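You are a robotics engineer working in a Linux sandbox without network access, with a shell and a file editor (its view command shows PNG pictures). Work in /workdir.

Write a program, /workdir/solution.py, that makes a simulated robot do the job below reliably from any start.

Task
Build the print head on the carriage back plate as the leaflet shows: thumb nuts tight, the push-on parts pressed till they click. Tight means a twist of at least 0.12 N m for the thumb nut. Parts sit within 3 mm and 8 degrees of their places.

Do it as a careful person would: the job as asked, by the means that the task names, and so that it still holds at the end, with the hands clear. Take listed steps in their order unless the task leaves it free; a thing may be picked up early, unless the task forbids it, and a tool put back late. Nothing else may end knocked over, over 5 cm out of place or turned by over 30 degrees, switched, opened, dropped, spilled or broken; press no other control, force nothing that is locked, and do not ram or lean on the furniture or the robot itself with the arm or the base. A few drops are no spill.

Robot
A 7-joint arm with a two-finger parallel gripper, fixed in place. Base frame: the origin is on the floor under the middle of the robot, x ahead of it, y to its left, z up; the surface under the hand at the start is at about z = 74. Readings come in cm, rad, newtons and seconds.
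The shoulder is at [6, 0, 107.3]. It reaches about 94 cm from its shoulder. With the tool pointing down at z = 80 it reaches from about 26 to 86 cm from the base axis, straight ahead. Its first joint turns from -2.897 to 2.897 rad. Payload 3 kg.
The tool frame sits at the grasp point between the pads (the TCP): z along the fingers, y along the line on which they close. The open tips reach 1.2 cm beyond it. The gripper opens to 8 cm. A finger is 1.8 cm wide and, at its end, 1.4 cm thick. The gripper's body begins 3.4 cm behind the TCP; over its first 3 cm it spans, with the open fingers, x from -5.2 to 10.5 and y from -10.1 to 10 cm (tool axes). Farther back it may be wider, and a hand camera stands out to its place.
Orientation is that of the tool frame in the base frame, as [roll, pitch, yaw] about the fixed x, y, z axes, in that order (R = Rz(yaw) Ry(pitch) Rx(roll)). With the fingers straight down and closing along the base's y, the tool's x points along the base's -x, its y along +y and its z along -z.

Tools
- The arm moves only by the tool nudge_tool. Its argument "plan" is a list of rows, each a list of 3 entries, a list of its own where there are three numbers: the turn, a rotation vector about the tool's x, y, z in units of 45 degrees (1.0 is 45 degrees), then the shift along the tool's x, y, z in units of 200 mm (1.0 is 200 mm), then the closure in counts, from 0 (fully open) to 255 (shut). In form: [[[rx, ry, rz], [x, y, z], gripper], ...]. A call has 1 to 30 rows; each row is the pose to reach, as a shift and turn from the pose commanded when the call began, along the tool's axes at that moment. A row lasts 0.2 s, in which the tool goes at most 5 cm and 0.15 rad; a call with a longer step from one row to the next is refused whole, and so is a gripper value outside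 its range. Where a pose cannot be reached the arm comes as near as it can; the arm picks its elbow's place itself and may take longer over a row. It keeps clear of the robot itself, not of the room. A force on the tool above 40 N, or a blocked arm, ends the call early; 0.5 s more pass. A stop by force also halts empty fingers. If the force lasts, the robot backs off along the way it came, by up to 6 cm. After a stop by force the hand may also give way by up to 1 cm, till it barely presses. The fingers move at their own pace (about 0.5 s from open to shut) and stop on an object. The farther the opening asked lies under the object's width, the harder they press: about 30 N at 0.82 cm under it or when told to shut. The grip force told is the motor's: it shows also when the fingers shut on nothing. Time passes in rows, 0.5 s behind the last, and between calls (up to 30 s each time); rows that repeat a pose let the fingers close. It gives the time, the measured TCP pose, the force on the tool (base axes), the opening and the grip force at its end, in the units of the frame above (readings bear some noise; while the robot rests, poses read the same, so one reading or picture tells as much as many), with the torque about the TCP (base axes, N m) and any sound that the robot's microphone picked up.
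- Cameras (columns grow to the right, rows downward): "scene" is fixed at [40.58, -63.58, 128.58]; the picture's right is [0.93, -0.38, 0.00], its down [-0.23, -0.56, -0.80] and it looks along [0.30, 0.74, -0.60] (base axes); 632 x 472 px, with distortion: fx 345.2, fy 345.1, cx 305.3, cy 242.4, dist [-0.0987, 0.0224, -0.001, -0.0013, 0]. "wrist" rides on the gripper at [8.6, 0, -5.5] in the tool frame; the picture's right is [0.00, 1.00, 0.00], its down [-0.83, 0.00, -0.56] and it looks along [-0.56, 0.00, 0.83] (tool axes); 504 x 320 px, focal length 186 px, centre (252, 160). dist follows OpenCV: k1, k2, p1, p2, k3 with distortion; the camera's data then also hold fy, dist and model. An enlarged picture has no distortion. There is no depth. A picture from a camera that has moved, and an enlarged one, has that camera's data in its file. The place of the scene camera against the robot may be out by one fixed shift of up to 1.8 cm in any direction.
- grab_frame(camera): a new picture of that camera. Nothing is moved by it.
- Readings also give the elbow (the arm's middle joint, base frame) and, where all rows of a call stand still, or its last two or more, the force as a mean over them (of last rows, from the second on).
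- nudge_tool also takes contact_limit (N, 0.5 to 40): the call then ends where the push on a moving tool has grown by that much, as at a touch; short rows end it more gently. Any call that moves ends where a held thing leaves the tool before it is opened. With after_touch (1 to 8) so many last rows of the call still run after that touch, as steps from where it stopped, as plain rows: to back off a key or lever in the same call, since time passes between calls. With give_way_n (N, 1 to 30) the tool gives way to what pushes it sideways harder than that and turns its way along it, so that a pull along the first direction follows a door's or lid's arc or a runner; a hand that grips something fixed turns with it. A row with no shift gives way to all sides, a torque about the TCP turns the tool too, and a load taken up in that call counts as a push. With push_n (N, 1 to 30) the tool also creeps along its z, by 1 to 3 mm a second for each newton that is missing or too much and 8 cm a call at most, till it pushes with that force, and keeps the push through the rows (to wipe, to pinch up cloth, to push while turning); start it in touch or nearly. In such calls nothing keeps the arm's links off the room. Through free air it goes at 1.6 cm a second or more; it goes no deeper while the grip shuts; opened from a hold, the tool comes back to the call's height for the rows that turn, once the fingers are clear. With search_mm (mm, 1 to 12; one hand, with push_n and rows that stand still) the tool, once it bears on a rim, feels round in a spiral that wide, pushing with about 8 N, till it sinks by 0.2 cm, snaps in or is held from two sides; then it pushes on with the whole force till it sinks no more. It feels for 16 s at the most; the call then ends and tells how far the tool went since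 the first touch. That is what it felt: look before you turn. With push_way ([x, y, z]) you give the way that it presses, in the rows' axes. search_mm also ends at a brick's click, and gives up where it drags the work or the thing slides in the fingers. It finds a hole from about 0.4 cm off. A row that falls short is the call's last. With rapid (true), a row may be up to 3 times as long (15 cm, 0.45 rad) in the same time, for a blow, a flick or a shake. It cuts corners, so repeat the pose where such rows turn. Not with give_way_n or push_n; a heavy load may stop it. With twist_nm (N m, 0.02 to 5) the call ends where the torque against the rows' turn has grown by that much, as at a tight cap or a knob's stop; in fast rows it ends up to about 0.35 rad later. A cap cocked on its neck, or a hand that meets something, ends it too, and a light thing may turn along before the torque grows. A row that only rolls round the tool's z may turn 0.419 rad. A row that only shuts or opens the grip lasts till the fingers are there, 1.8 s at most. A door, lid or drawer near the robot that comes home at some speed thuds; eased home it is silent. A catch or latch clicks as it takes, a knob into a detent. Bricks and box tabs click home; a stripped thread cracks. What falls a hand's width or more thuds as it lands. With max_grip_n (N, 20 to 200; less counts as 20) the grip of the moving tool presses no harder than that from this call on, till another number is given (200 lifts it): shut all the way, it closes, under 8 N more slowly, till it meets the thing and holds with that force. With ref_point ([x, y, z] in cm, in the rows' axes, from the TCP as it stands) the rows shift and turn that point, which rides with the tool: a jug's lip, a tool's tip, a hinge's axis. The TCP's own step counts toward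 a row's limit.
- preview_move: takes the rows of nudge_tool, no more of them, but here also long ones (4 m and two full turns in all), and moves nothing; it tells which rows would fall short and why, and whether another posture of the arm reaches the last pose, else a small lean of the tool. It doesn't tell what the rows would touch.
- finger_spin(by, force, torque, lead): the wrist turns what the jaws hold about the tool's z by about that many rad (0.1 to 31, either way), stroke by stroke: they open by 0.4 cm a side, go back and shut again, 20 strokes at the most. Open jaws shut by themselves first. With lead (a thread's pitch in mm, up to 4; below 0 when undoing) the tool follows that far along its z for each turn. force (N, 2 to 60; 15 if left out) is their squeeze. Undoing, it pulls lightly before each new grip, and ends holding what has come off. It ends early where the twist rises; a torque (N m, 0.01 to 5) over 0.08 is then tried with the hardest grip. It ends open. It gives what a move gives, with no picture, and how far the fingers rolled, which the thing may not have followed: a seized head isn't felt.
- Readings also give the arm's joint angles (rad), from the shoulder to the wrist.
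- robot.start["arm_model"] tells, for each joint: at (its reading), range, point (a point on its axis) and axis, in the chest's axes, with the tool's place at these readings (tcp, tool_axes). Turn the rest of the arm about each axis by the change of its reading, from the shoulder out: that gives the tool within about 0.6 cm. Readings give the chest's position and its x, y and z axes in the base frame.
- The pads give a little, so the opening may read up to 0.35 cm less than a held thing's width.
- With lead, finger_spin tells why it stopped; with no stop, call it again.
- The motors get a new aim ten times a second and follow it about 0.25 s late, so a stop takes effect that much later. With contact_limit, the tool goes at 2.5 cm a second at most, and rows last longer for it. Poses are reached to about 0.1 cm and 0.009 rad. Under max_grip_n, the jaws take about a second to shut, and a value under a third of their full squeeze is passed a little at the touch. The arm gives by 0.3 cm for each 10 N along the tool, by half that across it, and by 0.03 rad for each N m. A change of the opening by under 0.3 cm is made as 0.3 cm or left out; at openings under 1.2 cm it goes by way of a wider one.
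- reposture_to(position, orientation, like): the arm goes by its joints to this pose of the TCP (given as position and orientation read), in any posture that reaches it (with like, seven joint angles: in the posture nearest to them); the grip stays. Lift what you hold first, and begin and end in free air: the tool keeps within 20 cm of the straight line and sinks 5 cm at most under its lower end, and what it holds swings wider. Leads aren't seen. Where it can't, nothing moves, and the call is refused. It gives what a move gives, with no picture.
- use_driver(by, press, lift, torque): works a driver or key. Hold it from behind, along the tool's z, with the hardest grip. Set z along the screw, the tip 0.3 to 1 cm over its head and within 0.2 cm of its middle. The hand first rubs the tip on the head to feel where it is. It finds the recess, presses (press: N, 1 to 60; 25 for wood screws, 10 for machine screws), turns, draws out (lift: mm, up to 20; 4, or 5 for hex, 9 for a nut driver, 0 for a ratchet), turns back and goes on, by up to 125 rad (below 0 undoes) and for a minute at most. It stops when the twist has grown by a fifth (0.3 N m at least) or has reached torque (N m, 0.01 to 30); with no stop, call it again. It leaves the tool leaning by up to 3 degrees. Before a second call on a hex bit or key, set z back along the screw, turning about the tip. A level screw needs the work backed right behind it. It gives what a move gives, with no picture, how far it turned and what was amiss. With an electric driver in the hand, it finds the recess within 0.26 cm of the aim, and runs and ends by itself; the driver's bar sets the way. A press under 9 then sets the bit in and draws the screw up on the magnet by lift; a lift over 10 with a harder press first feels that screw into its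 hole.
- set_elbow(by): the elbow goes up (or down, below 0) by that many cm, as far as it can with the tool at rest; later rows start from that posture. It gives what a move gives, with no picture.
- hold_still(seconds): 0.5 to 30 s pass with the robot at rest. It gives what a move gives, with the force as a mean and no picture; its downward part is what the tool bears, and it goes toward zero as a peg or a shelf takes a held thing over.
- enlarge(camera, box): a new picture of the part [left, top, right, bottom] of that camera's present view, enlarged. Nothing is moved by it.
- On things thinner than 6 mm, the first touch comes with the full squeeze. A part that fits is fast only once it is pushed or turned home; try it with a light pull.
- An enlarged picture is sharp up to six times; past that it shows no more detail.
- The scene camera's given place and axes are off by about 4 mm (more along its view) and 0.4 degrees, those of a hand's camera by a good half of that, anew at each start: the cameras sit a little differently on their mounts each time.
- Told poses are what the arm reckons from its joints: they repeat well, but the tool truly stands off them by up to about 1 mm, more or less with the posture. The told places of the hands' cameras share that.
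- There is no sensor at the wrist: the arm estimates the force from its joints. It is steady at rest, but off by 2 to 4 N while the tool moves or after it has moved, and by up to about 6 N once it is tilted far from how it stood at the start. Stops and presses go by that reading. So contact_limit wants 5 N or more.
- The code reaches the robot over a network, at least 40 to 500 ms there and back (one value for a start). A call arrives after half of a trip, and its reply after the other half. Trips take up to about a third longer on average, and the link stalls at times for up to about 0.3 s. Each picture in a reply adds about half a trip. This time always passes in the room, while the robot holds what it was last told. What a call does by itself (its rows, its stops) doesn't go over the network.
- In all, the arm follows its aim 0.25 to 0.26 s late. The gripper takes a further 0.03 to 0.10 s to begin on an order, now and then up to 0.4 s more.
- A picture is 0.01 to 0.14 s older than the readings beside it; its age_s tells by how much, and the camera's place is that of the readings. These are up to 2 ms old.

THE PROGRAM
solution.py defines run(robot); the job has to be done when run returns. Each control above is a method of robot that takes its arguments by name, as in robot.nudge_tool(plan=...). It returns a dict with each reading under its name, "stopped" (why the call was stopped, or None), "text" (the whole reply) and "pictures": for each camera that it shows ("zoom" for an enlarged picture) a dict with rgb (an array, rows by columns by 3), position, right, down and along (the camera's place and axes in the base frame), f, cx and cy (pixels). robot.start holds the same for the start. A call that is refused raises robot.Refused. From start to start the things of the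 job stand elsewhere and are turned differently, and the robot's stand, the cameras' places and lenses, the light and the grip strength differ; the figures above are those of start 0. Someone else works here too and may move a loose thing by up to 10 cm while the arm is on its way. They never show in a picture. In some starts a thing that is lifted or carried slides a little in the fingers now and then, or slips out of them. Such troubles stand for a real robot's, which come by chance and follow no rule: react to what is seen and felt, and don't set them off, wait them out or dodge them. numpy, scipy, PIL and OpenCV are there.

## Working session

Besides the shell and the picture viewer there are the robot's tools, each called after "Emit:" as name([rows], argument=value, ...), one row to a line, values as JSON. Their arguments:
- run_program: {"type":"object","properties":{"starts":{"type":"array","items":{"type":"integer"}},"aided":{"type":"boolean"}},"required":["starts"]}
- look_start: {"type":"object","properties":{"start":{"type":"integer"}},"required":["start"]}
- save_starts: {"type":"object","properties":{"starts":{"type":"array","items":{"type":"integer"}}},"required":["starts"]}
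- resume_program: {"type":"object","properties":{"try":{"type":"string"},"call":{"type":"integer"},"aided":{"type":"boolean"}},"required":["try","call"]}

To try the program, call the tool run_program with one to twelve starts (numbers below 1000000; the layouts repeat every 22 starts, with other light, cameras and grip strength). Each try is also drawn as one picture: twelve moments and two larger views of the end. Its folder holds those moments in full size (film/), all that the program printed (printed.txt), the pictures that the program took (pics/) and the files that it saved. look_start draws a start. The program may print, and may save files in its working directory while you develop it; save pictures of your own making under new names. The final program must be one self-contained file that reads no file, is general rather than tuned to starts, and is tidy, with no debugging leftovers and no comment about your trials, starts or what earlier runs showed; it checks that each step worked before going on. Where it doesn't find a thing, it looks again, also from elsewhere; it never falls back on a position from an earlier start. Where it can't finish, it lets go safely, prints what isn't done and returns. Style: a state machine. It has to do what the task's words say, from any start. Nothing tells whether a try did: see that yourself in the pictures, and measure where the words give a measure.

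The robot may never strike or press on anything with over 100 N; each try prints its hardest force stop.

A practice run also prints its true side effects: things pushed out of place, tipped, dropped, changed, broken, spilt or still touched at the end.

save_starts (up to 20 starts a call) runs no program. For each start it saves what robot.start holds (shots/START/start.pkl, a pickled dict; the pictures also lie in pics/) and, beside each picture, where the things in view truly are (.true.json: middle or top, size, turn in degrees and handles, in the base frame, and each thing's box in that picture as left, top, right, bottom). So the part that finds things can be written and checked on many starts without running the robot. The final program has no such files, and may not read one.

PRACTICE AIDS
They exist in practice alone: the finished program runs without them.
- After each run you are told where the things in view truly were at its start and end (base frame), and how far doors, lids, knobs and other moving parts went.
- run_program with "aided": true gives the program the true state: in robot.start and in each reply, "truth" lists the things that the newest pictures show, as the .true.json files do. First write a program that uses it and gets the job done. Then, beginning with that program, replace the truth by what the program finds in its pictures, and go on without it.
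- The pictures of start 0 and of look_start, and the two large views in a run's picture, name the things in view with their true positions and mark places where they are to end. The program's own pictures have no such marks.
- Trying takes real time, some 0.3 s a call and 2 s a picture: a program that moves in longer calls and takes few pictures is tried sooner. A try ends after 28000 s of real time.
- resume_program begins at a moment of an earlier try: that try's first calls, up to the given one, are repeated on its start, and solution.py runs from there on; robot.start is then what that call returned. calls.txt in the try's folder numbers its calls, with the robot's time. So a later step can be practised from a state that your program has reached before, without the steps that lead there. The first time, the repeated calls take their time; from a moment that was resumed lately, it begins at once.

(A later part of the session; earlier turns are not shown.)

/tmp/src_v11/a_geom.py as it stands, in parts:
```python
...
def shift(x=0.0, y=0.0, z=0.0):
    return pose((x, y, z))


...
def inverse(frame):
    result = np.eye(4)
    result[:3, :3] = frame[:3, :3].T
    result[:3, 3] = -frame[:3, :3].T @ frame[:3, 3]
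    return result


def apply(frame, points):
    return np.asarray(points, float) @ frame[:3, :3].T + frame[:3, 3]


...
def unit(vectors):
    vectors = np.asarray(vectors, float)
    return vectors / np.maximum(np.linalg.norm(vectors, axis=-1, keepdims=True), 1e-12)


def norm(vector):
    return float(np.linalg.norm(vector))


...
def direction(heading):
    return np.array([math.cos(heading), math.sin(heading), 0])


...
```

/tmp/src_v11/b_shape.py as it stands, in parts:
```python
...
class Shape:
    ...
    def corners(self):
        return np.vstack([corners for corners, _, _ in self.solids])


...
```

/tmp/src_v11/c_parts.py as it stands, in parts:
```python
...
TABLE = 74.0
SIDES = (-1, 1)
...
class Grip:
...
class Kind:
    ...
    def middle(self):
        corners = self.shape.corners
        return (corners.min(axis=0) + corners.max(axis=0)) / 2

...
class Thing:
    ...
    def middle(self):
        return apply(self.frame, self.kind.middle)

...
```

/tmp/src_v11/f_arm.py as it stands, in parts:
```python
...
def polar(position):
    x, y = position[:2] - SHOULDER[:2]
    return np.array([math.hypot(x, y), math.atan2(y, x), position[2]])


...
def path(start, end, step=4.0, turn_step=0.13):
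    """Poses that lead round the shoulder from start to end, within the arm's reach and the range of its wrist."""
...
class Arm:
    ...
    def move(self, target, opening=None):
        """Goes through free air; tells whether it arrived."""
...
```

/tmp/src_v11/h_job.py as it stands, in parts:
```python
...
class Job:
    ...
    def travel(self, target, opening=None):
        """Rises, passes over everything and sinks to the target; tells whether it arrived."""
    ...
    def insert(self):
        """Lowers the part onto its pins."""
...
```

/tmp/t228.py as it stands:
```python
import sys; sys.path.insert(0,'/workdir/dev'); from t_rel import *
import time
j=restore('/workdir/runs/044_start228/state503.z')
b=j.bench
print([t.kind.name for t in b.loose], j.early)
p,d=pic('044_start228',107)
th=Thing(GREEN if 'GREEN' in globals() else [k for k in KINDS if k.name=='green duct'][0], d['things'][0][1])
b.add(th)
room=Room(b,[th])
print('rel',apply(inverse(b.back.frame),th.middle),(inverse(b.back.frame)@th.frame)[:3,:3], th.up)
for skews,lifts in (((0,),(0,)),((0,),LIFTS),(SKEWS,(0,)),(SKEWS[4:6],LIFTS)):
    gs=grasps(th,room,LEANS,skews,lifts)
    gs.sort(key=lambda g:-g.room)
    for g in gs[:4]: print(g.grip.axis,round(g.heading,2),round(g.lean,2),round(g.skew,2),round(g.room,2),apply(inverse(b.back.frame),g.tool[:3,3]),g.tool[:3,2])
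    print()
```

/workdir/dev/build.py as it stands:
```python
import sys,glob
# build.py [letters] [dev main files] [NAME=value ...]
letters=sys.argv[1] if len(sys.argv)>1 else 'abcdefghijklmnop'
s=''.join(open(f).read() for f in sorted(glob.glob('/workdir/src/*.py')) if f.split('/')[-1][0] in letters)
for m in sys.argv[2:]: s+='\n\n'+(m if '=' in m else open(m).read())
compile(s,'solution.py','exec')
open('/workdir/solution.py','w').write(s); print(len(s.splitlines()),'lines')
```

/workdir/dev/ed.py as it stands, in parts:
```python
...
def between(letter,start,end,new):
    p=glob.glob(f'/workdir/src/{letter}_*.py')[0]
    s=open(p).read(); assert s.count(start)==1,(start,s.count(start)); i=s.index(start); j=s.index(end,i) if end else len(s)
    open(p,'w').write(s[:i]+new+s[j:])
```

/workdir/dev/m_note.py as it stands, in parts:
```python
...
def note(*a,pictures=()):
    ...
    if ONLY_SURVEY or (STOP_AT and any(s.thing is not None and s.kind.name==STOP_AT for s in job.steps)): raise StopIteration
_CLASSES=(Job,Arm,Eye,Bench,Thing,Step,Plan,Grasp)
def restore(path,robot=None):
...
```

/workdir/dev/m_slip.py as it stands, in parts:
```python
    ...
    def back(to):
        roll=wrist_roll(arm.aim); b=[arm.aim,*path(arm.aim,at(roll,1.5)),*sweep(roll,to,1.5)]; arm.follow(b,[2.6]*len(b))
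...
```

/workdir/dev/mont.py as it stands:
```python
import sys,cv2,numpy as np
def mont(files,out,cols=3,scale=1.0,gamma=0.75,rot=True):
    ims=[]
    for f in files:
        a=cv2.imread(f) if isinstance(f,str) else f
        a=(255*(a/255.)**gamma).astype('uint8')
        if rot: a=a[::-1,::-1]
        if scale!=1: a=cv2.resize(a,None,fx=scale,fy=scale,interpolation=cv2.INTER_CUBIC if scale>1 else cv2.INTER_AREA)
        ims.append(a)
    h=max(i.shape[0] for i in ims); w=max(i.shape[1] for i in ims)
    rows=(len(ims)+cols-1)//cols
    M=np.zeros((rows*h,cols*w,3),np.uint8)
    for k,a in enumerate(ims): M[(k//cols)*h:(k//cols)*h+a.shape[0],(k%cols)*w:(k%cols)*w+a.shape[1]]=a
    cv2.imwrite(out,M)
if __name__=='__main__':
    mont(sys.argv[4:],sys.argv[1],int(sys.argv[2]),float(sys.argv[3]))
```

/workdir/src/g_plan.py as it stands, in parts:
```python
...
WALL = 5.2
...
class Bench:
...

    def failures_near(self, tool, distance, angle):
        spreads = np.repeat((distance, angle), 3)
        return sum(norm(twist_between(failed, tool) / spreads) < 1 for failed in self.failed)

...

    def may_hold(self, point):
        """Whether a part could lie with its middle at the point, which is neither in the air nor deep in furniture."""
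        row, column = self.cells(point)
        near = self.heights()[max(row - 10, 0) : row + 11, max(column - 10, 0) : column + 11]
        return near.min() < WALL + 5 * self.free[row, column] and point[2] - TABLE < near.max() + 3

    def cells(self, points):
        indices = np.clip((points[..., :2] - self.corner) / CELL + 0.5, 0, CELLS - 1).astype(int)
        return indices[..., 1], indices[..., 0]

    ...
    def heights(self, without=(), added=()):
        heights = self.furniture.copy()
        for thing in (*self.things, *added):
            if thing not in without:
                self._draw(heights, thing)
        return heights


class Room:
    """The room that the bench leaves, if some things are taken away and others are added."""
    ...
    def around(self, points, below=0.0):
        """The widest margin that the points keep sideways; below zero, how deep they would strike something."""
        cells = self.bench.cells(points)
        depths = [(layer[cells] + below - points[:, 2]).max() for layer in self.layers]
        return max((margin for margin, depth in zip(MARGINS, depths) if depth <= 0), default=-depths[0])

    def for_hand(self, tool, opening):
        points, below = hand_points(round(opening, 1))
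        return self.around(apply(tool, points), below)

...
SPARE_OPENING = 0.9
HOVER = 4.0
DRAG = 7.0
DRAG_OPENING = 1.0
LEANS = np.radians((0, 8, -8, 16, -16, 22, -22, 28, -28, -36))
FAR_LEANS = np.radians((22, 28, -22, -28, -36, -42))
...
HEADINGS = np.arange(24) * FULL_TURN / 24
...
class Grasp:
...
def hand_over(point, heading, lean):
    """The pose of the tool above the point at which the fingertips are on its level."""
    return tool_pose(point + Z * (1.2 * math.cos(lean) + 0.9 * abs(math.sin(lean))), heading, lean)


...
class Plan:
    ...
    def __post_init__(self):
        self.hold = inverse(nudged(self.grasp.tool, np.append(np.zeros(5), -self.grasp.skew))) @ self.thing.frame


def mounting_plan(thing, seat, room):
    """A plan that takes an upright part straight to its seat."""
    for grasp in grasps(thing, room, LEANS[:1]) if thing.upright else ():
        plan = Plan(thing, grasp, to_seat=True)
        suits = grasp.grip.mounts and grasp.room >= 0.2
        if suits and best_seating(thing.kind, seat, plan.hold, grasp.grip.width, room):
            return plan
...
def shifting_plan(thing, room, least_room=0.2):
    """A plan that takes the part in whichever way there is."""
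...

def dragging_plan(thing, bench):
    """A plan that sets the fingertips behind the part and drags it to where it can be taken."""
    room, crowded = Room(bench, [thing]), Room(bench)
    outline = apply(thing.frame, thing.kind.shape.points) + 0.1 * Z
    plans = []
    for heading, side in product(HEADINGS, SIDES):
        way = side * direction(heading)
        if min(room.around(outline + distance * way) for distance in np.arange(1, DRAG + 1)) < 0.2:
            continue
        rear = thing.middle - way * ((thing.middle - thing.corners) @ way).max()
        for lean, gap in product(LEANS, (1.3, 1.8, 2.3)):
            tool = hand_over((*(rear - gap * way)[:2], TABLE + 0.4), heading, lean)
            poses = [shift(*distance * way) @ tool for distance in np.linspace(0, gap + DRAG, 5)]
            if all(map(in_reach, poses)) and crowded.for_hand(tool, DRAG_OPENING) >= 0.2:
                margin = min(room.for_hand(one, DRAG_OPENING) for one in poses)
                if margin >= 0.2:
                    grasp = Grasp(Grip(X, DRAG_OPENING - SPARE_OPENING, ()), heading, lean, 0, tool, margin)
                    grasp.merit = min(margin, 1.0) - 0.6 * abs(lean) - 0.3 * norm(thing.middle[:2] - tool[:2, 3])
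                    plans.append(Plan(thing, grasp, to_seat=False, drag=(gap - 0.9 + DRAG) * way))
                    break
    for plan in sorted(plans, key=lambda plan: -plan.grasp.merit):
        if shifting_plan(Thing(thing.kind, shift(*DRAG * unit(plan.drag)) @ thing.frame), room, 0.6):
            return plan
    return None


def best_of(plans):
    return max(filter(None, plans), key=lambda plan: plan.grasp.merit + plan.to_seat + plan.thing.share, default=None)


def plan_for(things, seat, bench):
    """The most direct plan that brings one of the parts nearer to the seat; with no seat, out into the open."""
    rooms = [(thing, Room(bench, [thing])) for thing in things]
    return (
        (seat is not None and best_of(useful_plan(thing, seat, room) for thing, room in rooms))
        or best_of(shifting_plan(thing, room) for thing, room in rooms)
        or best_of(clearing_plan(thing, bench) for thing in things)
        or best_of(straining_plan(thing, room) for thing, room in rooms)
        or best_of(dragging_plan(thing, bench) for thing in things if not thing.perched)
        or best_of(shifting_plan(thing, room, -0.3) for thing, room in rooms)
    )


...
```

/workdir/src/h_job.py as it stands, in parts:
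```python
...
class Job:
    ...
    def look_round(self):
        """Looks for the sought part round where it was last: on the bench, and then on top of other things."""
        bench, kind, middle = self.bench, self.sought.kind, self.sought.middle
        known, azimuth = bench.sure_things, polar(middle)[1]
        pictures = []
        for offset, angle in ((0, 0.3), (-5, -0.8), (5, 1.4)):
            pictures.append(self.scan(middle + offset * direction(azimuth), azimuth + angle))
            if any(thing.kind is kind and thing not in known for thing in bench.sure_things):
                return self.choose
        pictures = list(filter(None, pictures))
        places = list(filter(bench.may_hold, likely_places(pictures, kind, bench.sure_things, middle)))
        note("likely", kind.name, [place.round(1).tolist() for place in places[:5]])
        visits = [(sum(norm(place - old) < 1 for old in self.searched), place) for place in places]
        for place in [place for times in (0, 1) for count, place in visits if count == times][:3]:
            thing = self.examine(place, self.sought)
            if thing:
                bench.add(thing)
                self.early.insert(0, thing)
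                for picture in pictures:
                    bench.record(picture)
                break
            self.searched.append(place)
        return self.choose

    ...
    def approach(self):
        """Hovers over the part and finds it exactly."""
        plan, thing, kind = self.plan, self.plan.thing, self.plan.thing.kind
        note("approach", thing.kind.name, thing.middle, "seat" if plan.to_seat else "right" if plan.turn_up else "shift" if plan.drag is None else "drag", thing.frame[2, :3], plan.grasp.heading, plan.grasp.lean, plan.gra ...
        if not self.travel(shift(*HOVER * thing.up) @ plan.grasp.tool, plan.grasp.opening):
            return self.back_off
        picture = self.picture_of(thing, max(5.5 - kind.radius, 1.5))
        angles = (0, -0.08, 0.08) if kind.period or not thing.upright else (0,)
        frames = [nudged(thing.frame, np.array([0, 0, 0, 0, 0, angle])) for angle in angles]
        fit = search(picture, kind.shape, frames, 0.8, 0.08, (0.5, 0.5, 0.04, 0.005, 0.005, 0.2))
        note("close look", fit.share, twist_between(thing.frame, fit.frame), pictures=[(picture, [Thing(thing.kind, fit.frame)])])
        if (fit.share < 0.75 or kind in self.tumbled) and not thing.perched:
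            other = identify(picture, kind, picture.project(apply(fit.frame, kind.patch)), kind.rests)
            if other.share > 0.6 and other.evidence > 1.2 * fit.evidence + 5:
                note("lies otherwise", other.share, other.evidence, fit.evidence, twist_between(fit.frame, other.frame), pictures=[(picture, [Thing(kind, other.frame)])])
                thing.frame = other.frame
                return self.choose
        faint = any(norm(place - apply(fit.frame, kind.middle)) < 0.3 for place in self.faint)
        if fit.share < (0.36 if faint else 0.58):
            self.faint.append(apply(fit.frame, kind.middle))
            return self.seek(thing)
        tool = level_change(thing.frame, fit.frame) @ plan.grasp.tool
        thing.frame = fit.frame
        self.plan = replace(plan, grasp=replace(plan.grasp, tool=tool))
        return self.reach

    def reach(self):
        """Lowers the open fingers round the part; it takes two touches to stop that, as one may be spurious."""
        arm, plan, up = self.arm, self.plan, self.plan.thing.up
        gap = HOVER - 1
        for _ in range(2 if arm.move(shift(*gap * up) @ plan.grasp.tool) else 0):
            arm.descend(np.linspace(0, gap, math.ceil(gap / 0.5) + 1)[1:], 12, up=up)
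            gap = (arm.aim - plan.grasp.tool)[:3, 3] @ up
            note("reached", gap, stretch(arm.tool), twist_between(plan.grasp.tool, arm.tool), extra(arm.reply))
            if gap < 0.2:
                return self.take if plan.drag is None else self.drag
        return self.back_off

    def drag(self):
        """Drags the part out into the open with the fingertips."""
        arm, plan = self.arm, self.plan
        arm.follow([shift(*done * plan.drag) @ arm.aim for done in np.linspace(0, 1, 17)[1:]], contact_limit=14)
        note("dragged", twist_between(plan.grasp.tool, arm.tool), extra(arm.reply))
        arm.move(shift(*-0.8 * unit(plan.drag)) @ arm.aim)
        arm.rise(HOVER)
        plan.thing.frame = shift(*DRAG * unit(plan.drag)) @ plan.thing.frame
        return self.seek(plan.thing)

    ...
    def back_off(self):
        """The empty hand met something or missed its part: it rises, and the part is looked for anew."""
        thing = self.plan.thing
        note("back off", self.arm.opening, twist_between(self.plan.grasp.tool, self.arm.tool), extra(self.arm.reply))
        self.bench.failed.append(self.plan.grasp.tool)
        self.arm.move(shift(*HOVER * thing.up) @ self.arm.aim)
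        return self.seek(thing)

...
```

View /tmp/tr.png

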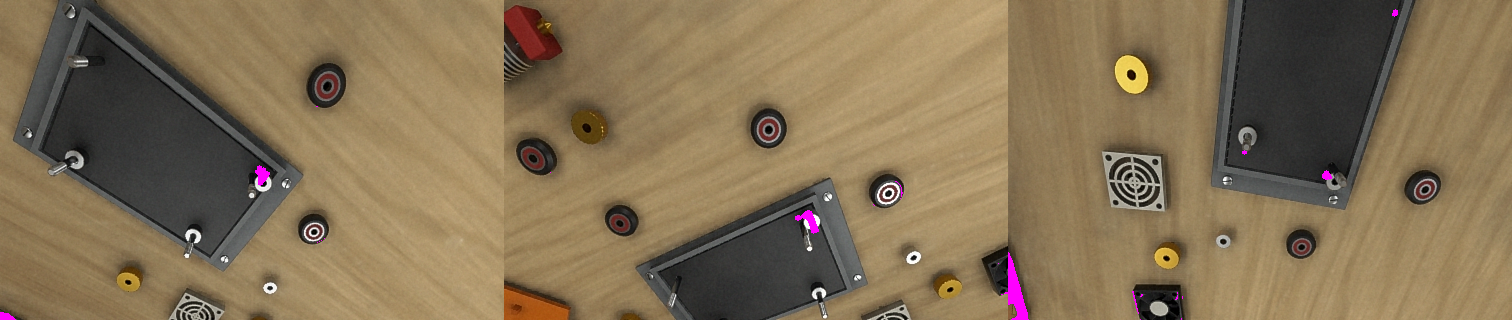

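```bash
cd /workdir && cat > /tmp/e3.py <<'EOF'
import sys; sys.path.insert(0,'/workdir/dev'); from ed import *
sub('h','''        known, azimuth = bench.sure_things, polar(middle)[1]
        pictures = []
''','''        known, azimuth = bench.count(kind), polar(middle)[1]
        pictures = []
''')
sub('h','''            if any(thing.kind is kind and thing not in known for thing in bench.sure_things):
''','''            if bench.count(kind) > known:
''')
sub('h','''        note("likely", kind.name''','''        if self.sought.perched:
            places.append(bench.beneath(middle) + Z * kind.middle[2])
        note("likely", kind.name''')
sub('g','''    def failures_near(self''','''    def count(self, kind):
        return sum(thing.kind is kind for thing in self.sure_things)

    def failures_near(self''')
sub('g','''    def may_hold(self, point):
        """Whether a part could lie with its middle at the point, which is neither in the air nor deep in furniture."""
        row, column = self.cells(point)
        near = self.heights()[max(row - 10, 0) : row + 11, max(column - 10, 0) : column + 11]
        return near.min() < WALL + 5 * self.free[row, column] and point[2] - TABLE < near.max() + 3
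''','''    def heights_near(self, point):
        row, column = self.cells(point)
        return self.heights()[max(row - 10, 0) : row + 11, max(column - 10, 0) : column + 11]

    def may_hold(self, point):
        """Whether a part could lie with its middle at the point, which is neither in the air nor deep in furniture."""
        near = self.heights_near(point)
        return near.min() < WALL + 5 * self.free[self.cells(point)] and point[2] - TABLE < near.max() + 3

    def beneath(self, point):
        """About where something comes to lie that falls from the point."""
        return np.append(point[:2], TABLE + np.median(self.heights_near(point)))
''')
between('g','def dragging_plan(thing, bench):','def best_of(plans):','''def sweeping_plans(thing, bench, room, length, levels, least_room):
    """Plans that set the fingertips behind the part, on one of the levels, and sweep it along; the best first."""
    crowded = Room(bench)
    outline = apply(thing.frame, thing.kind.shape.points) + 0.1 * Z
    plans = []
    for heading, side in product(HEADINGS, SIDES):
        way = side * direction(heading)
        ahead = min(room.around(outline + distance * way) for distance in np.arange(1, length + 1))
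        rear = thing.middle - way * ((thing.middle - thing.corners) @ way).max()
        for level, lean, gap in product(levels, LEANS, (1.3, 1.8, 2.3)) if ahead >= least_room else ():
            tool = hand_over((*(rear - gap * way)[:2], level), heading, lean)
            poses = [shift(*distance * way) @ tool for distance in np.linspace(0, gap + length, 5)]
            if all(map(in_reach, poses)) and crowded.for_hand(tool, DRAG_OPENING) >= 0.2:
                margin = min(room.for_hand(one, DRAG_OPENING) for one in poses)
                if margin >= 0.2:
                    grasp = Grasp(Grip(X, DRAG_OPENING - SPARE_OPENING, ()), heading, lean, 0, tool, margin)
                    effort = 0.6 * abs(lean) + 0.3 * norm(thing.middle[:2] - tool[:2, 3]) + level - levels[0]
                    grasp.merit = min(margin, 1.0) + min(ahead, 0) - effort
                    plans.append(Plan(thing, grasp, to_seat=False, drag=(gap - 0.9 + length) * way))
                    break
    return sorted(plans, key=lambda plan: -plan.grasp.merit)


def dragging_plan(thing, bench, room):
    """A plan that drags the part over the bench to where it can be taken."""
    for plan in () if thing.perched else sweeping_plans(thing, bench, room, DRAG, [TABLE + 0.4], 0.2):
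        if shifting_plan(Thing(thing.kind, shift(*DRAG * unit(plan.drag)) @ thing.frame), room, 0.6):
            return plan
    return None


def nudging_plan(thing, bench, room):
    """A plan that nudges a perched part out of its nook, so that it comes to lie in another way."""
    levels = thing.corners[:, 2].max() - np.array([1.3, 0.9, 0.5])
    return best_of(sweeping_plans(thing, bench, room, NUDGE, levels, -1.5)) if thing.perched else None


''')
sub('g','''        or best_of(dragging_plan(thing, bench) for thing in things if not thing.perched)
        or best_of(shifting_plan(thing, room, -0.3) for thing, room in rooms)
''','''        or best_of(dragging_plan(thing, bench, room) for thing, room in rooms)
        or best_of(shifting_plan(thing, room, -0.3) for thing, room in rooms)
        or best_of(nudging_plan(thing, bench, room) for thing, room in rooms)
''')
sub('g','DRAG = 7.0\n','DRAG = 7.0\nNUDGE = 2.5\n')
sub('g','''@ self.thing.frame


def mounting_plan''','''@ self.thing.frame

    @property
    def up(self):
        """The direction from which the hand comes."""
        return self.thing.up if self.drag is None else Z


def mounting_plan''')
sub('h','self.travel(shift(*HOVER * thing.up) @ plan.grasp.tool, plan.grasp.opening)','self.travel(shift(*HOVER * plan.up) @ plan.grasp.tool, plan.grasp.opening)')
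sub('h','arm, plan, up = self.arm, self.plan, self.plan.thing.up','arm, plan, up = self.arm, self.plan, self.plan.up')
sub('h','self.arm.move(shift(*HOVER * thing.up) @ self.arm.aim)','self.arm.move(shift(*HOVER * self.plan.up) @ self.arm.aim)')
sub('h','plan.thing.frame = shift(*DRAG * unit(plan.drag)) @ plan.thing.frame','plan.thing.frame = shift(*plan.drag) @ plan.thing.frame')
EOF
python3 /tmp/e3.py && python3 dev/build.py abcdefgh dev/m_note.py && cat >> /tmp/t228.py <<'EOF'
t=time.time()
for p in sweeping_plans(th,b,room,NUDGE,th.corners[:,2].max()-np.array([1.3,.9,.5]),-1.5)[:6]:
    B=inverse(b.back.frame); print(round(p.grasp.merit,2),p.grasp.room,round(p.grasp.lean,2),apply(B@p.grasp.tool,(0,0,1.2)),B[:3,:3]@p.drag)
print(time.time()-t)
EOF
python3 /tmp/t228.py | tail -7; sed -n '/def level_change/,/^$/p' src/*.py; for r in 227 228 230 236; do ls runs/044_start$r/state*.z | sed 's/.*state//;s/.z//' | sort -n | head -40 | tr '\n' ' '; echo; done; grep -n -E "^-- call|LOST" runs/044_start230/log.txt | head -12;  grep -n -E "^-- call|LOST" runs/044_start236/log.txt | head -12
```

```text
2589 lines
-2.37 0.2 0.0 [ 3.38 -4.04  5.59] [-0.   2.9  0. ]
-2.37 0.2 0.0 [ 3.38 -4.04  5.59] [-0.   2.9  0. ]
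-2.85 0.2 0.38 [4.2  1.88 6.33] [-0.88 -3.28  0.  ]
-2.85 0.2 -0.38 [4.2  1.88 6.33] [-0.88 -3.28  0.  ]
-2.98 0.2 -0.38 [3.37 1.29 6.33] [ 0.  -2.9  0. ]
-2.98 0.2 0.38 [3.37 1.29 6.33] [ 0.  -2.9  0. ]
0.5480947494506836
def level_change(start, end):
    """The shift along the bench and the turn about z that lead from one pose to nearly the other."""
    x, y, _, _, _, angle = twist_between(start, end)
    return pose(start[:3, 3] + (x, y, 0), Z * angle) @ shift(*-start[:3, 3])

34 48 62 81 117 151 171 183 217 257 291 311 317 341 365 377 391 415 421 445 469 493 517 523 547 571 589 607 631 637 661 685 697 721 733 757 763 787 811 823 
32 46 60 74 88 102 116 130 141 155 171 225 279 327 378 391 408 421 432 448 465 491 503 515 527 539 551 563 575 587 
38 54 68 82 114 127 140 158 170 184 210 222 240 252 278 297 321 333 359 371 389 401 421 439 459 473 497 516 534 
31 45 56 70 102 123 135 147 175 181 205 217 241 247 272 297 314 338 344 369 393 416 445 471 477 502 527 541 570 601 619 646 664 688 694 720 745 764 792 806 
17:-- call 38 real 45
22:65 LOST spacer [3.96 63.97 81.34] rel [-4.56 3.52 7.32] from [-6.92 60.84 75.42]  injected drop
29:-- call 54 real 60
40:-- call 68 real 73
51:-- call 82 real 86
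57:122 LOST spacer [1.82 58.86 81.07] rel [-6.71 -1.59 7.04] from [-3.36 62.12 75.42]  row 14: the held thing left the tool
65:-- call 114 real 2678
72:-- call 127 real 3129
83:-- call 140 real 4007
90:-- call 158 real 6403
96:-- call 170 real 6418
104:-- call 184 real 6435
14:-- call 31 real 48
25:-- call 45 real 64
30:82 LOST spacer [70.05 10.51 80.69] rel [5.94 9.54 6.66] from [79.02 7.76 75.42]  injected drop
32:-- call 56 real 280
43:-- call 70 real 544
48:169 LOST spacer [57.94 22.12 81.36] rel [-5.67 -2.59 7.33] from [77.21 26.82 75.42]  injected drop
59:-- call 102 real 3691
74:-- call 123 real 5562
80:-- call 135 real 6384
86:-- call 147 real 6399
96:-- call 175 real 6427
101:-- call 181 real 6433
```

```bash
cd /workdir && python3 dev/build.py abcdefgh dev/m_note.py "RESUME=[('044_start227',62),('044_start230',82),('044_start236',102)]" "STOP_AT='wheel'"
```

```text
2594 lines
```

Emit:
resume_program(try="044_start227", call=62)

```text
start 227: the program ran to its end; ended at 236 s after 90 calls; force stops 0; side effects: none; picture: runs/045_start227/film.png
truly, at the start (base frame, cm): wheel spacer middle [32.1, 66.5, 74.5], turned -127.0 degrees; carriage wheel middle [34.1, 37.3, 74.5], turned 62.0 degrees; wheel spacer middle [51.8, 53.2, 74.5], turned 115.0 degrees; carriage wheel middle [27.1, 51.9, 74.5], turned -177.0 degrees; wheel spacer middle [24.2, 59.0, 74.5], turned -17.0 degrees; carriage wheel middle [28.2, 61.6, 74.5], turned -105.0 degrees; wheel spacer middle [32.3, 49.2, 74.5], turned 72.0 degrees; carriage wheel middle [37.0, 43.4, 74.5], turned -160.0 degrees; carriage front plate middle [51.0, 32.7, 75.4], turned -97.0 degrees; hot end middle [28.8, 35.4, 75.1], turned -137.0 degrees; hot end fan middle [30.2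, 75.4, 74.5], turned 55.0 degrees; thumb nut middle [47.2, 45.5, 74.6], turned -78.0 degrees; thumb nut middle [33.7, 71.0, 74.6], turned -104.0 degrees; thumb nut middle [30.8, 40.7, 74.6], turned -83.0 degrees; thumb nut middle [44.0, 64.0, 74.6], turned -94.0 degrees; hot end clamp middle [70.5, 49.5, 74.5], turned -80.0 degrees
truly, at the end (base frame, cm): wheel spacer middle [32.5, 56.7, 75.5], turned 83.0 degrees; wheel spacer middle [43.9, 53.7, 75.5], turned -124.0 degrees; carriage wheel middle [27.1, 51.9, 74.5], turned -177.0 degrees; carriage wheel middle [28.2, 61.6, 74.5], turned -105.0 degrees; wheel spacer middle [37.4, 60.3, 75.5], turned 130.0 degrees; carriage wheel middle [37.4, 60.2, 76.5], turned -146.0 degrees; carriage front plate middle [51.0, 32.7, 75.4], turned -97.0 degrees; hot end middle [28.8, 35.4, 75.1], turned -137.0 degrees; hot end fan middle [30.2, 75.4, 74.5], turned 55.0 degrees; thumb nut middle [47.2, 45.5, 74.6], turned -78.0 degrees; thumb nut middle [33.7, 71.0, 74.6], turned -104.0 degrees; thumb nut middle [44.0, 64.0, 74.6], turned -94.0 degrees; hot end clamp middle [70.5, 49.5, 74.5], turned -80.0 degrees; fan shroud middle [57.2, 50.2, 76.3], turned -24.0 degrees; fan guard middle [39.4, 68.9, 74.4], turned -40.0 degrees; yellow air duct middle [61.7, 42.3, 75.1], turned -30.0 degrees
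done 5 real 215 cpu 4
```

Emit:
resume_program(try="044_start230", call=82)

```text
start 230: the program ran to its end; ended at 232 s after 90 calls; force stops 1, the hardest at 40 N; side effects: none; picture: runs/046_start230/film.png
truly, at the start (base frame, cm): wheel spacer middle [3.4, 78.8, 74.5], turned 150.0 degrees; carriage wheel middle [6.7, 44.0, 74.5], turned 21.0 degrees; wheel spacer middle [-7.0, 60.8, 74.5], turned 29.0 degrees; carriage wheel middle [-10.5, 41.9, 74.5], turned 52.0 degrees; carriage wheel middle [7.6, 51.4, 74.5], turned -8.0 degrees; carriage wheel middle [-5.0, 76.0, 74.5], turned -171.0 degrees; carriage front plate middle [29.1, 57.3, 75.4], turned -1.0 degrees; hot end middle [30.1, 78.8, 75.1], turned -79.0 degrees; hot end fan middle [16.7, 52.3, 74.5], turned 71.0 degrees; thumb nut middle [-8.5, 53.3, 74.6], turned 5.0 degrees; thumb nut middle [18.1, 78.5, 74.6], turned 174.0 degrees; thumb nut middle [-8.0, 65.5, 74.6], turned -166.0 degrees; thumb nut middle [2.8, 39.2, 74.6], turned 67.0 degrees; hot end clamp middle [13.4, 71.9, 74.5], turned 173.0 degrees; fan shroud middle [34.3, 66.3, 76.3], turned -97.0 degrees; fan guard middle [-2.5, 70.2, 74.4], turned 122.0 degrees
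truly, at the end (base frame, cm): wheel spacer middle [3.0, 58.0, 75.5], turned 134.0 degrees; carriage wheel middle [6.7, 44.0, 74.5], turned 21.0 degrees; carriage wheel middle [-10.5, 41.9, 74.5], turned 52.0 degrees; wheel spacer middle [4.0, 64.0, 75.5], turned -31.0 degrees; carriage wheel middle [4.0, 64.0, 76.5], turned 23.0 degrees; wheel spacer middle [13.1, 64.0, 75.5], turned 83.0 degrees; carriage wheel middle [-5.0, 76.0, 74.5], turned -171.0 degrees; carriage front plate middle [29.1, 57.3, 75.4], turned -1.0 degrees; hot end middle [30.1, 78.8, 75.1], turned -79.0 degrees; hot end fan middle [16.7, 52.3, 74.5], turned 71.0 degrees; thumb nut middle [-8.5, 53.3, 74.6], turned 5.0 degrees; thumb nut middle [18.1, 78.5, 74.6], turned 174.0 degrees; thumb nut middle [-8.0, 65.5, 74.6], turned -166.0 degrees; hot end clamp middle [13.4, 71.9, 74.5], turned 173.0 degrees; fan shroud middle [34.3, 66.3, 76.3], turned -97.0 degrees; fan guard middle [-2.5, 70.2, 74.4], turned 122.0 degrees
done 5 real 122 cpu 4
```

Emit:
resume_program(try="044_start236", call=102)

```text
start 236: the program ran to its end; ended at 510 s after 92 calls; force stops 0; side effects: none; picture: runs/047_start236/film.png
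truly, at the start (base frame, cm): wheel spacer middle [45.0, 15.1, 74.5], turned 95.0 degrees; carriage wheel middle [44.3, 30.3, 74.5], turned 153.0 degrees; carriage wheel middle [49.8, 27.9, 74.5], turned -1.0 degrees; carriage wheel middle [44.2, 20.2, 74.5], turned 143.0 degrees; wheel spacer middle [60.0, 4.7, 74.5], turned 94.0 degrees; carriage wheel middle [69.8, 23.8, 74.5], turned 173.0 degrees; carriage front plate middle [44.8, 2.0, 75.4], turned 92.0 degrees; hot end middle [60.9, -8.0, 75.1], turned -44.0 degrees; hot end fan middle [71.1, 3.7, 74.5], turned -57.0 degrees; thumb nut middle [62.0, 31.2, 74.6], turned 58.0 degrees; thumb nut middle [72.5, 11.4, 74.6], turned 78.0 degrees; thumb nut middle [77.4, 32.6, 74.6], turned -19.0 degrees; thumb nut middle [47.4, 37.4, 74.6], turned 85.0 degrees; hot end clamp middle [69.0, -15.2, 74.5], turned 173.0 degrees; fan shroud middle [70.3, -3.7, 76.3], turned -62.0 degrees; fan guard middle [69.4, 29.2, 74.4], turned 5.0 degrees
truly, at the end (base frame, cm): wheel spacer middle [64.1, 12.0, 75.5], turned 79.0 degrees; carriage wheel middle [64.1, 21.1, 76.5], turned 122.0 degrees; carriage wheel middle [49.8, 27.9, 74.5], turned -1.0 degrees; wheel spacer middle [58.0, 22.2, 75.5], turned 54.0 degrees; carriage wheel middle [44.2, 20.2, 74.5], turned 143.0 degrees; wheel spacer middle [64.1, 21.2, 75.5], turned 81.0 degrees; carriage wheel middle [69.8, 23.8, 74.5], turned 173.0 degrees; carriage front plate middle [44.8, 2.0, 75.4], turned 92.0 degrees; hot end middle [60.9, -8.0, 75.1], turned -44.0 degrees; hot end fan middle [71.1, 3.7, 74.5], turned -57.0 degrees; thumb nut middle [62.0, 31.2, 74.6], turned 58.0 degrees; thumb nut middle [72.5, 11.4, 74.6], turned 78.0 degrees; thumb nut middle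 [77.4, 32.6, 74.6], turned -19.0 degrees; thumb nut middle [47.4, 37.4, 74.6], turned 85.0 degrees; hot end clamp middle [69.0, -15.2, 74.5], turned 173.0 degrees; fan shroud middle [70.3, -3.7, 76.3], turned -62.0 degrees
done 5 real 225 cpu 18
```

```bash
cd /workdir && for r in 045_start227 046_start230 047_start236; do echo == $r; grep -E "LOST|back off|gone|examine|likely|no room|lies otherwise|survey|drag|nudge|approach|!|set down|reached" runs/$r/log.txt | cut -c1-200; done; grep -n -B12 -A3 "above 40\|40 N" runs/046_start230/replies.txt | head -60
```

```text
== 045_start227
108 approach spacer [24.38 58.79 74.50] seat [.00 .00 1.00] 3.40 0.00 0 1.40
115 reached -0.01 53.98 [-.02 .01 -.05 .003 .001 .000]  
121 ! stopped in row 13: the held thing left the tool; the commanded pose is now the measured one
121 LOST spacer [32.51 56.54 81.34] rel [-5.59 -2.50 7.35] from [24.24 58.89 75.42]  row 13: the held thing left the tool
128 approach spacer [32.37 66.22 74.50] seat [-.00 .00 1.00] 4.45 0.00 0 1.00
139 reached -0.01 63.45 [-.05 .00 -.04 .003 -.005 -.000]  
155 approach spacer [27.32 59.14 74.60] shift [.00 1.00 -.00] -2.88 -0.28 0 0.40
160 lies otherwise 0.94 31.90 -0.27 [.99 -.14 -.00 .000 -.000 1.43] #12
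160 approach spacer [27.61 59.23 74.60] shift [-.00 1.00 -.00] 1.75 -0.49 0 0.20
167 reached -0.00 64.11 [.02 -.00 .05 .002 -.000 -.002]  
175 set down [18.22 58.35 75.58] False True 1.69 -0.03 [-1.00 -.70 5.10] [.00 1.00 -.04]
177 approach spacer [18.36 58.37 74.60] right [.00 1.00 .00] 0.58 -0.87 0 0.40
181 reached -0.00 66.50 [.00 .00 -.03 -.002 -.001 .002]  
190 set down [18.22 58.35 75.57] False True 1.80 -0.08 [.90 .30 4.40] [.00 .19 .98]
191 approach spacer [18.92 58.87 74.50] seat [-.00 .00 1.00] 2.09 0.00 0 1.40
198 reached -0.00 52.52 [.00 .04 -.02 -.001 -.002 .000]  
208 nudge 3.94 [.03 -.05 3.94 .004 .002 .001] [.70 -3.00 2.80]  
218 approach wheel [37.00 43.31 74.50] seat [.00 .00 1.00] 1.57 0.00 0 1.00
223 reached 0.01 45.81 [-.01 .03 .04 .004 -.000 -.002]  
== 046_start230
108 approach spacer [-3.34 62.01 74.50] seat [-.00 .00 1.00] 0.26 0.00 0 1.40
117 reached 0.01 55.22 [-.03 -.02 -.03 -.002 .002 .004]  
122 ! stopped in row 14: the held thing left the tool; the commanded pose is now the measured one
122 LOST spacer [1.85 58.82 81.05] rel [-6.68 -1.62 7.03] from [-3.29 62.16 75.42]  row 14: the held thing left the tool
126 approach spacer [3.39 78.69 74.50] shift [-.00 .00 1.00] 1.83 0.14 0 1.40
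133 reached 0.01 68.35 [.06 -.01 -.04 .002 -.003 .002]  
142 set down [-19.47 54.46 75.52] True True 1.83 -0.00 [.70 1.00 .80] [.00 .00 1.00]
143 approach spacer [-19.47 54.53 74.50] seat [.00 .00 1.00] 2.88 0.00 0 1.40
148 reached 0.00 52.73 [-.06 .02 -.01 -.001 -.002 -.000]  
161 approach spacer [-3.99 59.02 74.60] shift [.00 1.00 -.00] 3.38 -0.14 0 1.40
168 reached -0.01 52.67 [.03 .02 .07 -.001 -.001 .003] {'stops so far': '1, the hardest at 40 N'} 
178 set down [-19.47 54.46 75.48] True True 1.81 -0.01 [-.80 1.80 1.00] [-.00 1.00 .00]
180 approach spacer [-19.46 54.50 74.60] right [-.00 1.00 -.00] 1.22 -0.87 0 1.40
185 reached -0.00 66.81 [-.01 .03 .06 .000 .002 .002] {'stops so far': '1, the hardest at 40 N'} 
192 set down [-19.47 54.46 75.57] False True 1.80 -0.12 [1.50 2.60 4.20] [-.00 .26 .97]
194 approach spacer [-19.29 55.45 74.50] seat [.00 .00 1.00] 2.88 0.00 0 1.40
201 reached 0.02 53.26 [-.02 .05 -.04 .002 -.000 -.000] {'stops so far': '1, the hardest at 40 N'} 
214 approach wheel [7.70 51.32 74.50] seat [.00 -.00 1.00] 1.83 0.00 0 1.40
220 reached 0.01 44.05 [-.03 -.01 .00 .001 .004 .002] {'stops so far': '1, the hardest at 40 N'} 
== 047_start236
352 approach spacer [78.31 7.72 74.50] seat [.00 .00 1.00] 0.26 0.00 0 1.40
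361 reached -0.02 65.08 [.02 -.02 -.11 -.000 .003 .002]  
394 likely spacer [63.20 20.60 74.90]
405 examine spacer [63.22 20.56 74.90] 0.46 0.59 [64.08 21.07 75.44] [-.07 -.12 .99] 74.87 #10 #11 #12
420 likely spacer [82.40 22.20 75.80 63.20 24.30 74.90 63.50 23.10 76.10 83.60 27.30 79.70 83.30 40.50 74.30]
428 examine spacer [82.38 22.18 75.80] 0.75 0.89 [83.49 22.88 75.24] [-.30 .77 .57] 74.49 #16 #17 #18
441 examine spacer [63.48 23.08 76.10] 0.78 0.82 [63.56 23.67 75.54] [.03 .02 1.00] 75.02 #19 #20 #21
441 approach spacer [63.56 23.67 75.54] shift [.03 .02 1.00] 4.97 0.00 0 1.00
456 reached -0.00 53.78 [-.04 .03 -.07 -.003 .004 -.002]  
467 set down [42.52 46.45 75.37] False True 1.83 0.01 [-1.30 -1.90 4.90] [.00 .00 1.00]
469 approach spacer [42.49 46.45 74.50] seat [-.00 -.00 1.00] 1.57 0.00 0 1.40
474 reached -0.01 51.54 [.03 .01 .01 .000 .000 -.000]  
488 approach wheel [44.21 30.26 74.50] seat [.00 -.00 1.00] 1.57 0.00 0 1.40
495 reached -0.02 41.66 [-.01 .01 .01 .003 .006 .002]  
373-position: [2.89, 57.92, 76.24]
374-orientation: [3.142, 0.0, -0.695]
375-ft_force: [0.2, 1.0, 1.8]
376-mean force: [0.55, 1.01, 6.26]
377-wrist_torque: [-0.2, 0.07, -0.02]
378-gripper_width: 2.11
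379-grasp_force: 0.1
380-joint angles: [1.236, 0.674, 0.36, 2.047, -0.478, 0.499, -0.499]
381-elbow: [11.7, 25.29, 127.2]
382-joints allow a turn about the tool's z of: [3.491, -3.491]
383-chest position: [-0.03, 0.01, 107.29]
384-chest axes: [[1.0, 0.0, 0.0], [0.0, 1.0, 0.0001], [0.0, -0.0001, 1.0]]
385:stops so far: 1, the hardest at 40 N
386:stopped in row 1: the force on the tool passed its limit at 40 N (the readings are from after the stop); the commanded pose is now the measured one
387-#119 nudge_tool {'plan': 1, 'max_grip_n': 100}
388-time_s: 160.3
389-position: [2.9, 57.93, 76.23]
390-orientation: [3.142, 0.0, -0.695]
391-ft_force: [0.5, 2.0, 1.5]
392-mean force: [0.36, 1.76, 1.62]
393-wrist_torque: [-0.31, 0.11, -0.01]
394-gripper_width: 1.72
395-grasp_force: 0.1
396-joint angles: [1.236, 0.675, 0.36, 2.047, -0.478, 0.499, -0.499]
397-elbow: [11.7, 25.29, 127.14]
398-joints allow a turn about the tool's z of: [3.491, -3.491]
399-chest position: [-0.03, 0.02, 107.29]
400-chest axes: [[1.0, 0.0, 0.0], [0.0, 1.0, 0.0], [0.0, 0.0, 1.0]]
401:stops so far: 1, the hardest at 40 N
402-#120 nudge_tool {'plan': 2}
403-time_s: 161.3
404-position: [2.91, 57.93, 82.99]
405-orientation: [-3.14, 0.0, -0.695]
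406-ft_force: [0.3, 0.9, -0.7]
407-wrist_torque: [-0.07, 0.03, -0.05]
408-gripper_width: 1.72
409-grasp_force: 0.1
410-joint angles: [1.164, 0.525, 0.45, 2.093, -0.394, 0.604, -0.555]
411-elbow: [11.52, 21.9, 130.91]
412-joints allow a turn about the tool's z of: [3.316, -3.491]
413-chest position: [-0.03, 0.02, 107.29]
414-chest axes: [[1.0, 0.0, 0.0], [0.0, 1.0, 0.0], [0.0, 0.0, 1.0]]
415:stops so far: 1, the hardest at 40 N
416-#122 nudge_tool {'plan': 9}
417-time_s: 164.1
418-position: [-3.99, 59.02, 81.08]
419-orientation: [3.14, -0.14, 0.239]
420-ft_force: [2.3, 1.7, 0.5]
421-wrist_torque: [-0.09, 0.31, 0.07]
422-gripper_width: 2.11
423-grasp_force: 0.1
424-joint angles: [1.25, 0.637, 0.518, 1.986, -0.721, 0.7, -1.117]
425-elbow: [9.9, 24.59, 128.41]
426-joints allow a turn about the tool's z of: [4.014, -2.793]
427-chest position: [-0.03, 0.02, 107.29]
428-chest axes: [[1.0, 0.0, 0.0], [0.0, 1.0, 0.0], [0.0, 0.0, 1.0]]
429:stops so far: 1, the hardest at 40 N
430-#123 nudge_tool {'plan': 1}
431-time_s: 164.9
432-position: [-4.06, 59.01, 79.43]
```

```bash
cd /workdir && python3 dev/build.py abcdefgh dev/m_note.py "RESUME=[('044_start228',491)]" "STOP_AT='shroud'"
```

```text
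2594 lines
```

Emit:
resume_program(try="044_start228", call=491)

```text
start 228: the program ran to its end; ended at 1454 s after 19 calls; force stops 0; side effects: none; picture: runs/048_start228/film.png
truly, at the start (base frame, cm): wheel spacer middle [60.8, 30.0, 74.5], turned 39.0 degrees; carriage wheel middle [48.8, 31.3, 74.5], turned 77.0 degrees; wheel spacer middle [56.7, 0.0, 74.5], turned -84.0 degrees; carriage wheel middle [65.2, 31.9, 74.5], turned 179.0 degrees; wheel spacer middle [61.6, 35.9, 74.5], turned -79.0 degrees; carriage wheel middle [64.7, 26.2, 74.5], turned 64.0 degrees; wheel spacer middle [52.4, 8.7, 74.5], turned 156.0 degrees; carriage wheel middle [69.4, 17.6, 74.5], turned -113.0 degrees; carriage front plate middle [58.0, -9.1, 75.4], turned -90.0 degrees; hot end middle [70.8, 6.2, 75.1], turned -51.0 degrees; hot end fan middle [76.1, 16.1, 74.5], turned 68.0 degrees; thumb nut middle [42.3, 26.5, 74.6], turned 16.0 degrees; thumb nut middle [35.4, 23.8, 74.6], turned 7.0 degrees; thumb nut middle [70.6, 24.6, 74.6], turned 72.0 degrees; thumb nut middle [44.6, 14.9, 74.6], turned -132.0 degrees; hot end clamp middle [78.5, 5.8, 74.5], turned 118.0 degrees
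truly, at the end (base frame, cm): carriage wheel middle [58.1, 5.9, 76.5], turned -64.0 degrees; carriage front plate middle [60.6, 11.5, 78.4], turned -90.0 degrees; hot end middle [61.3, 11.5, 79.2], turned -91.0 degrees; hot end fan middle [76.1, 16.1, 74.5], turned 68.0 degrees; thumb nut middle [64.1, 6.9, 78.8], turned -14.0 degrees; thumb nut middle [58.1, 5.9, 78.8], turned -21.0 degrees; thumb nut middle [58.1, 17.1, 78.8], turned 57.0 degrees; thumb nut middle [64.1, 16.1, 78.8], turned -132.0 degrees; hot end clamp middle [63.9, 11.5, 79.4], turned -90.0 degrees; fan shroud middle [68.9, -18.6, 76.3], turned 89.0 degrees; fan guard middle [39.2, -0.3, 74.4], turned 51.0 degrees; yellow air duct middle [57.3, 13.7, 79.2], turned -90.0 degrees; green air duct middle [61.1, 8.1, 78.9], turned 0.0 degrees; carriage back plate middle [61.1, 11.5, 76.7], turned -90.0 degrees; print head leaflet middle [91.9, 11.5, 87.3], turned -90.0 degrees; fan cover middle [61.5, -27.5, 76.9], turned -180.0 degrees
Traceback (most recent call last):
  File "solution.py", line 2583, in run
    try: j.run(j.choose) if RESUME else j.run()
         ~~~~~^^^^^^^^^^
  File "solution.py", line 1864, in run
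    state = state()
  File "solution.py", line 2083, in choose
    checkpoint(self)
    ~~~~~~~~~~^^^^^^
  File "solution.py", line 2538, in checkpoint
    b=io.BytesIO(); P(b).dump(job); job.bench.grid=grid
                    ~~~~~~~~~^^^^^
_pickle.PicklingError: Can't pickle <class '<run_path>.Grip'>: import of module '<run_path>' failed

done 16 real 1691 cpu 11
```

```bash
cd /workdir && cut -c1-200 runs/048_start228/log.txt; sed -i 's/^_CLASSES=(Job,Arm,Eye,Bench,Thing,Step,Plan,Grasp)/_CLASSES=(Job,Arm,Eye,Bench,Thing,Step,Plan,Grasp,Grip)/' dev/m_note.py && python3 dev/build.py abcdefgh dev/m_note.py "RESUME=[('044_start228',491)]" "STOP_AT='shroud'"
```

```text
-- call 491 real 1653
1416 approach green duct [59.30 8.09 78.86] drag [.81 -.58 .01] 0.00 0.00 0 0.20
1421 close look 0.93 [.05 .00 .01 .000 .001 .012] #0
1425 reached 0.00 42.72 [.01 -.01 .03 -.001 -.001 -.004]  
1429 dragged [2.87 .02 -.00 -.001 -.001 -.004]  
1432 scan [62.23 8.09 78.87] [] [] #1
1436 scan [57.28 7.38 78.87] [] [] #2
1440 scan [67.18 8.80 78.87] [] [] #3
1440 likely green duct [61.20 8.30 79.40 62.20 8.10 79.20]
1453 examine green duct [61.23 8.29 79.40] 0.91 0.90 [61.13 8.11 78.97] [.81 -.58 .00] 78.14 #4 #5 #6
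2594 lines
```

Emit:
resume_program(try="044_start228", call=491)

```text
start 228: the program ran to its end; ended at 1788 s after 150 calls; force stops 0; side effects: none; picture: runs/049_start228/film.png
truly, at the start (base frame, cm): wheel spacer middle [60.8, 30.0, 74.5], turned 39.0 degrees; carriage wheel middle [48.8, 31.3, 74.5], turned 77.0 degrees; wheel spacer middle [56.7, 0.0, 74.5], turned -84.0 degrees; carriage wheel middle [65.2, 31.9, 74.5], turned 179.0 degrees; wheel spacer middle [61.6, 35.9, 74.5], turned -79.0 degrees; carriage wheel middle [64.7, 26.2, 74.5], turned 64.0 degrees; wheel spacer middle [52.4, 8.7, 74.5], turned 156.0 degrees; carriage wheel middle [69.4, 17.6, 74.5], turned -113.0 degrees; carriage front plate middle [58.0, -9.1, 75.4], turned -90.0 degrees; hot end middle [70.8, 6.2, 75.1], turned -51.0 degrees; hot end fan middle [76.1, 16.1, 74.5], turned 68.0 degrees; thumb nut middle [42.3, 26.5, 74.6], turned 16.0 degrees; thumb nut middle [35.4, 23.8, 74.6], turned 7.0 degrees; thumb nut middle [70.6, 24.6, 74.6], turned 72.0 degrees; thumb nut middle [44.6, 14.9, 74.6], turned -132.0 degrees; hot end clamp middle [78.5, 5.8, 74.5], turned 118.0 degrees
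truly, at the end (base frame, cm): carriage wheel middle [58.1, 5.9, 76.5], turned -64.0 degrees; carriage front plate middle [60.5, 11.5, 78.4], turned -90.0 degrees; hot end middle [61.1, 11.5, 79.2], turned -90.0 degrees; hot end fan middle [76.1, 16.1, 74.5], turned 68.0 degrees; thumb nut middle [64.0, 6.9, 78.8], turned -13.0 degrees; thumb nut middle [58.1, 5.9, 78.8], turned -21.0 degrees; thumb nut middle [58.0, 17.1, 78.8], turned 57.0 degrees; thumb nut middle [64.0, 16.1, 78.8], turned -132.0 degrees; hot end clamp middle [63.8, 11.5, 79.4], turned -90.0 degrees; fan shroud middle [68.9, -18.6, 76.3], turned 89.0 degrees; fan guard middle [39.2, -0.3, 74.4], turned 51.0 degrees; yellow air duct middle [57.2, 13.7, 79.2], turned -89.0 degrees; green air duct middle [61.1, 8.1, 78.9], turned 0.0 degrees; carriage back plate middle [61.0, 11.5, 76.7], turned -90.0 degrees; print head leaflet middle [91.9, 11.5, 87.3], turned -90.0 degrees; fan cover middle [61.5, -27.5, 76.9], turned -180.0 degrees
Stopping: the green duct could not be fitted
Not fitted: green duct, shroud, fan, guard
done 16 real 311 cpu 92
```

```bash
cd /workdir && grep -v scan runs/049_start228/log.txt | cut -c1-170 | head -40; python3 dev/mont.py /tmp/m228.png 3 1.0 runs/049_start228/n004.jpg runs/049_start228/n005.jpg runs/049_start228/n006.jpg; ls runs/049_start228/state*
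```

```text
-- call 491 real 0
1416 approach green duct [59.30 8.09 78.86] drag [.81 -.58 .01] 0.00 0.00 0 0.20
1421 close look 0.87 [.01 .02 .02 .000 .000 .015] #0
1425 reached 0.01 42.72 [.04 -.01 .04 -.004 -.001 -.001]  
1429 dragged [2.59 .05 .04 -.004 -.000 -.001]  row 16: touch
1440 likely green duct [61.20 8.30 79.10 62.20 8.10 79.20]
1453 examine green duct [61.19 8.31 79.10] 0.91 0.91 [60.87 8.09 78.95] [.81 -.58 .00] 78.12 #4 #5 #6
-- call 510 real 38
1453 approach green duct [60.87 8.09 78.95] drag [.81 -.58 .00] 0.00 0.00 0 0.20
1464 close look 0.93 [-.01 .02 .01 .000 -.001 .001] #7
1468 reached -0.00 44.20 [.02 .05 .02 .004 -.002 -.001]  
1472 dragged [1.99 .04 .19 .002 .005 .000]  row 15: touch
1483 likely green duct [61.90 8.00 79.40 63.80 8.10 79.20]
1496 examine green duct [61.85 8.01 79.40] 0.89 0.90 [61.41 8.11 78.96] [.81 -.58 .00] 78.13 #11 #12 #13
-- call 529 real 77
-- call 529 real 78
1515 likely green duct [61.60 8.00 79.40 61.40 8.10 79.20]
1528 examine green duct [61.61 8.01 79.40] 0.90 0.89 [61.40 8.10 78.95] [.81 -.59 .00] 78.12 #17 #18 #19
-- call 541 real 101
-- call 541 real 103
1548 likely green duct [61.60 8.00 79.70 61.40 8.10 79.20]
1560 examine green duct [61.60 8.00 79.70] 0.92 0.89 [61.40 8.10 78.96] [.81 -.58 .00] 78.13 #23 #24 #25
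-- call 553 real 127
-- call 553 real 129
1581 likely green duct [61.60 8.30 79.40 61.40 8.10 79.20]
1593 examine green duct [61.60 8.30 79.40] 0.89 0.90 [61.40 8.09 78.96] [.81 -.58 .00] 78.13 #29 #30 #31
-- call 565 real 153
-- call 565 real 155
1614 likely green duct [61.60 8.30 79.40 61.40 8.10 79.20]
1626 examine green duct [61.60 8.29 79.40] 0.91 0.89 [61.41 8.09 78.97] [.81 -.59 .00] 78.14 #35 #36 #37
-- call 577 real 180
1626 approach green duct [61.41 8.09 78.97] drag [.81 -.59 .00] 0.00 -0.49 0 0.20
1637 close look 0.80 [.06 .05 -.00 -.000 .000 .010] #38
1640 reached -0.00 55.22 [-.01 -.03 .01 .003 .000 -.001]  
1644 dragged [1.91 .00 .05 .003 .012 -.005]  row 15: touch
1657 likely green duct [61.90 8.00 79.40 64.40 8.10 79.20]
1669 examine green duct [61.86 8.04 79.40] 0.91 0.89 [61.44 8.12 78.97] [.81 -.59 .00] 78.14 #42 #43 #44
-- call 596 real 219
-- call 596 real 220
1690 likely green duct [61.60 8.00 79.70 61.40 8.10 79.20]
runs/049_start228/state491.z
runs/049_start228/state510.z
runs/049_start228/state529.z
runs/049_start228/state541.z
runs/049_start228/state553.z
runs/049_start228/state565.z
runs/049_start228/state577.z
runs/049_start228/state596.z
runs/049_start228/state608.z
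runs/049_start228/state620.z
runs/049_start228/state639.z
```

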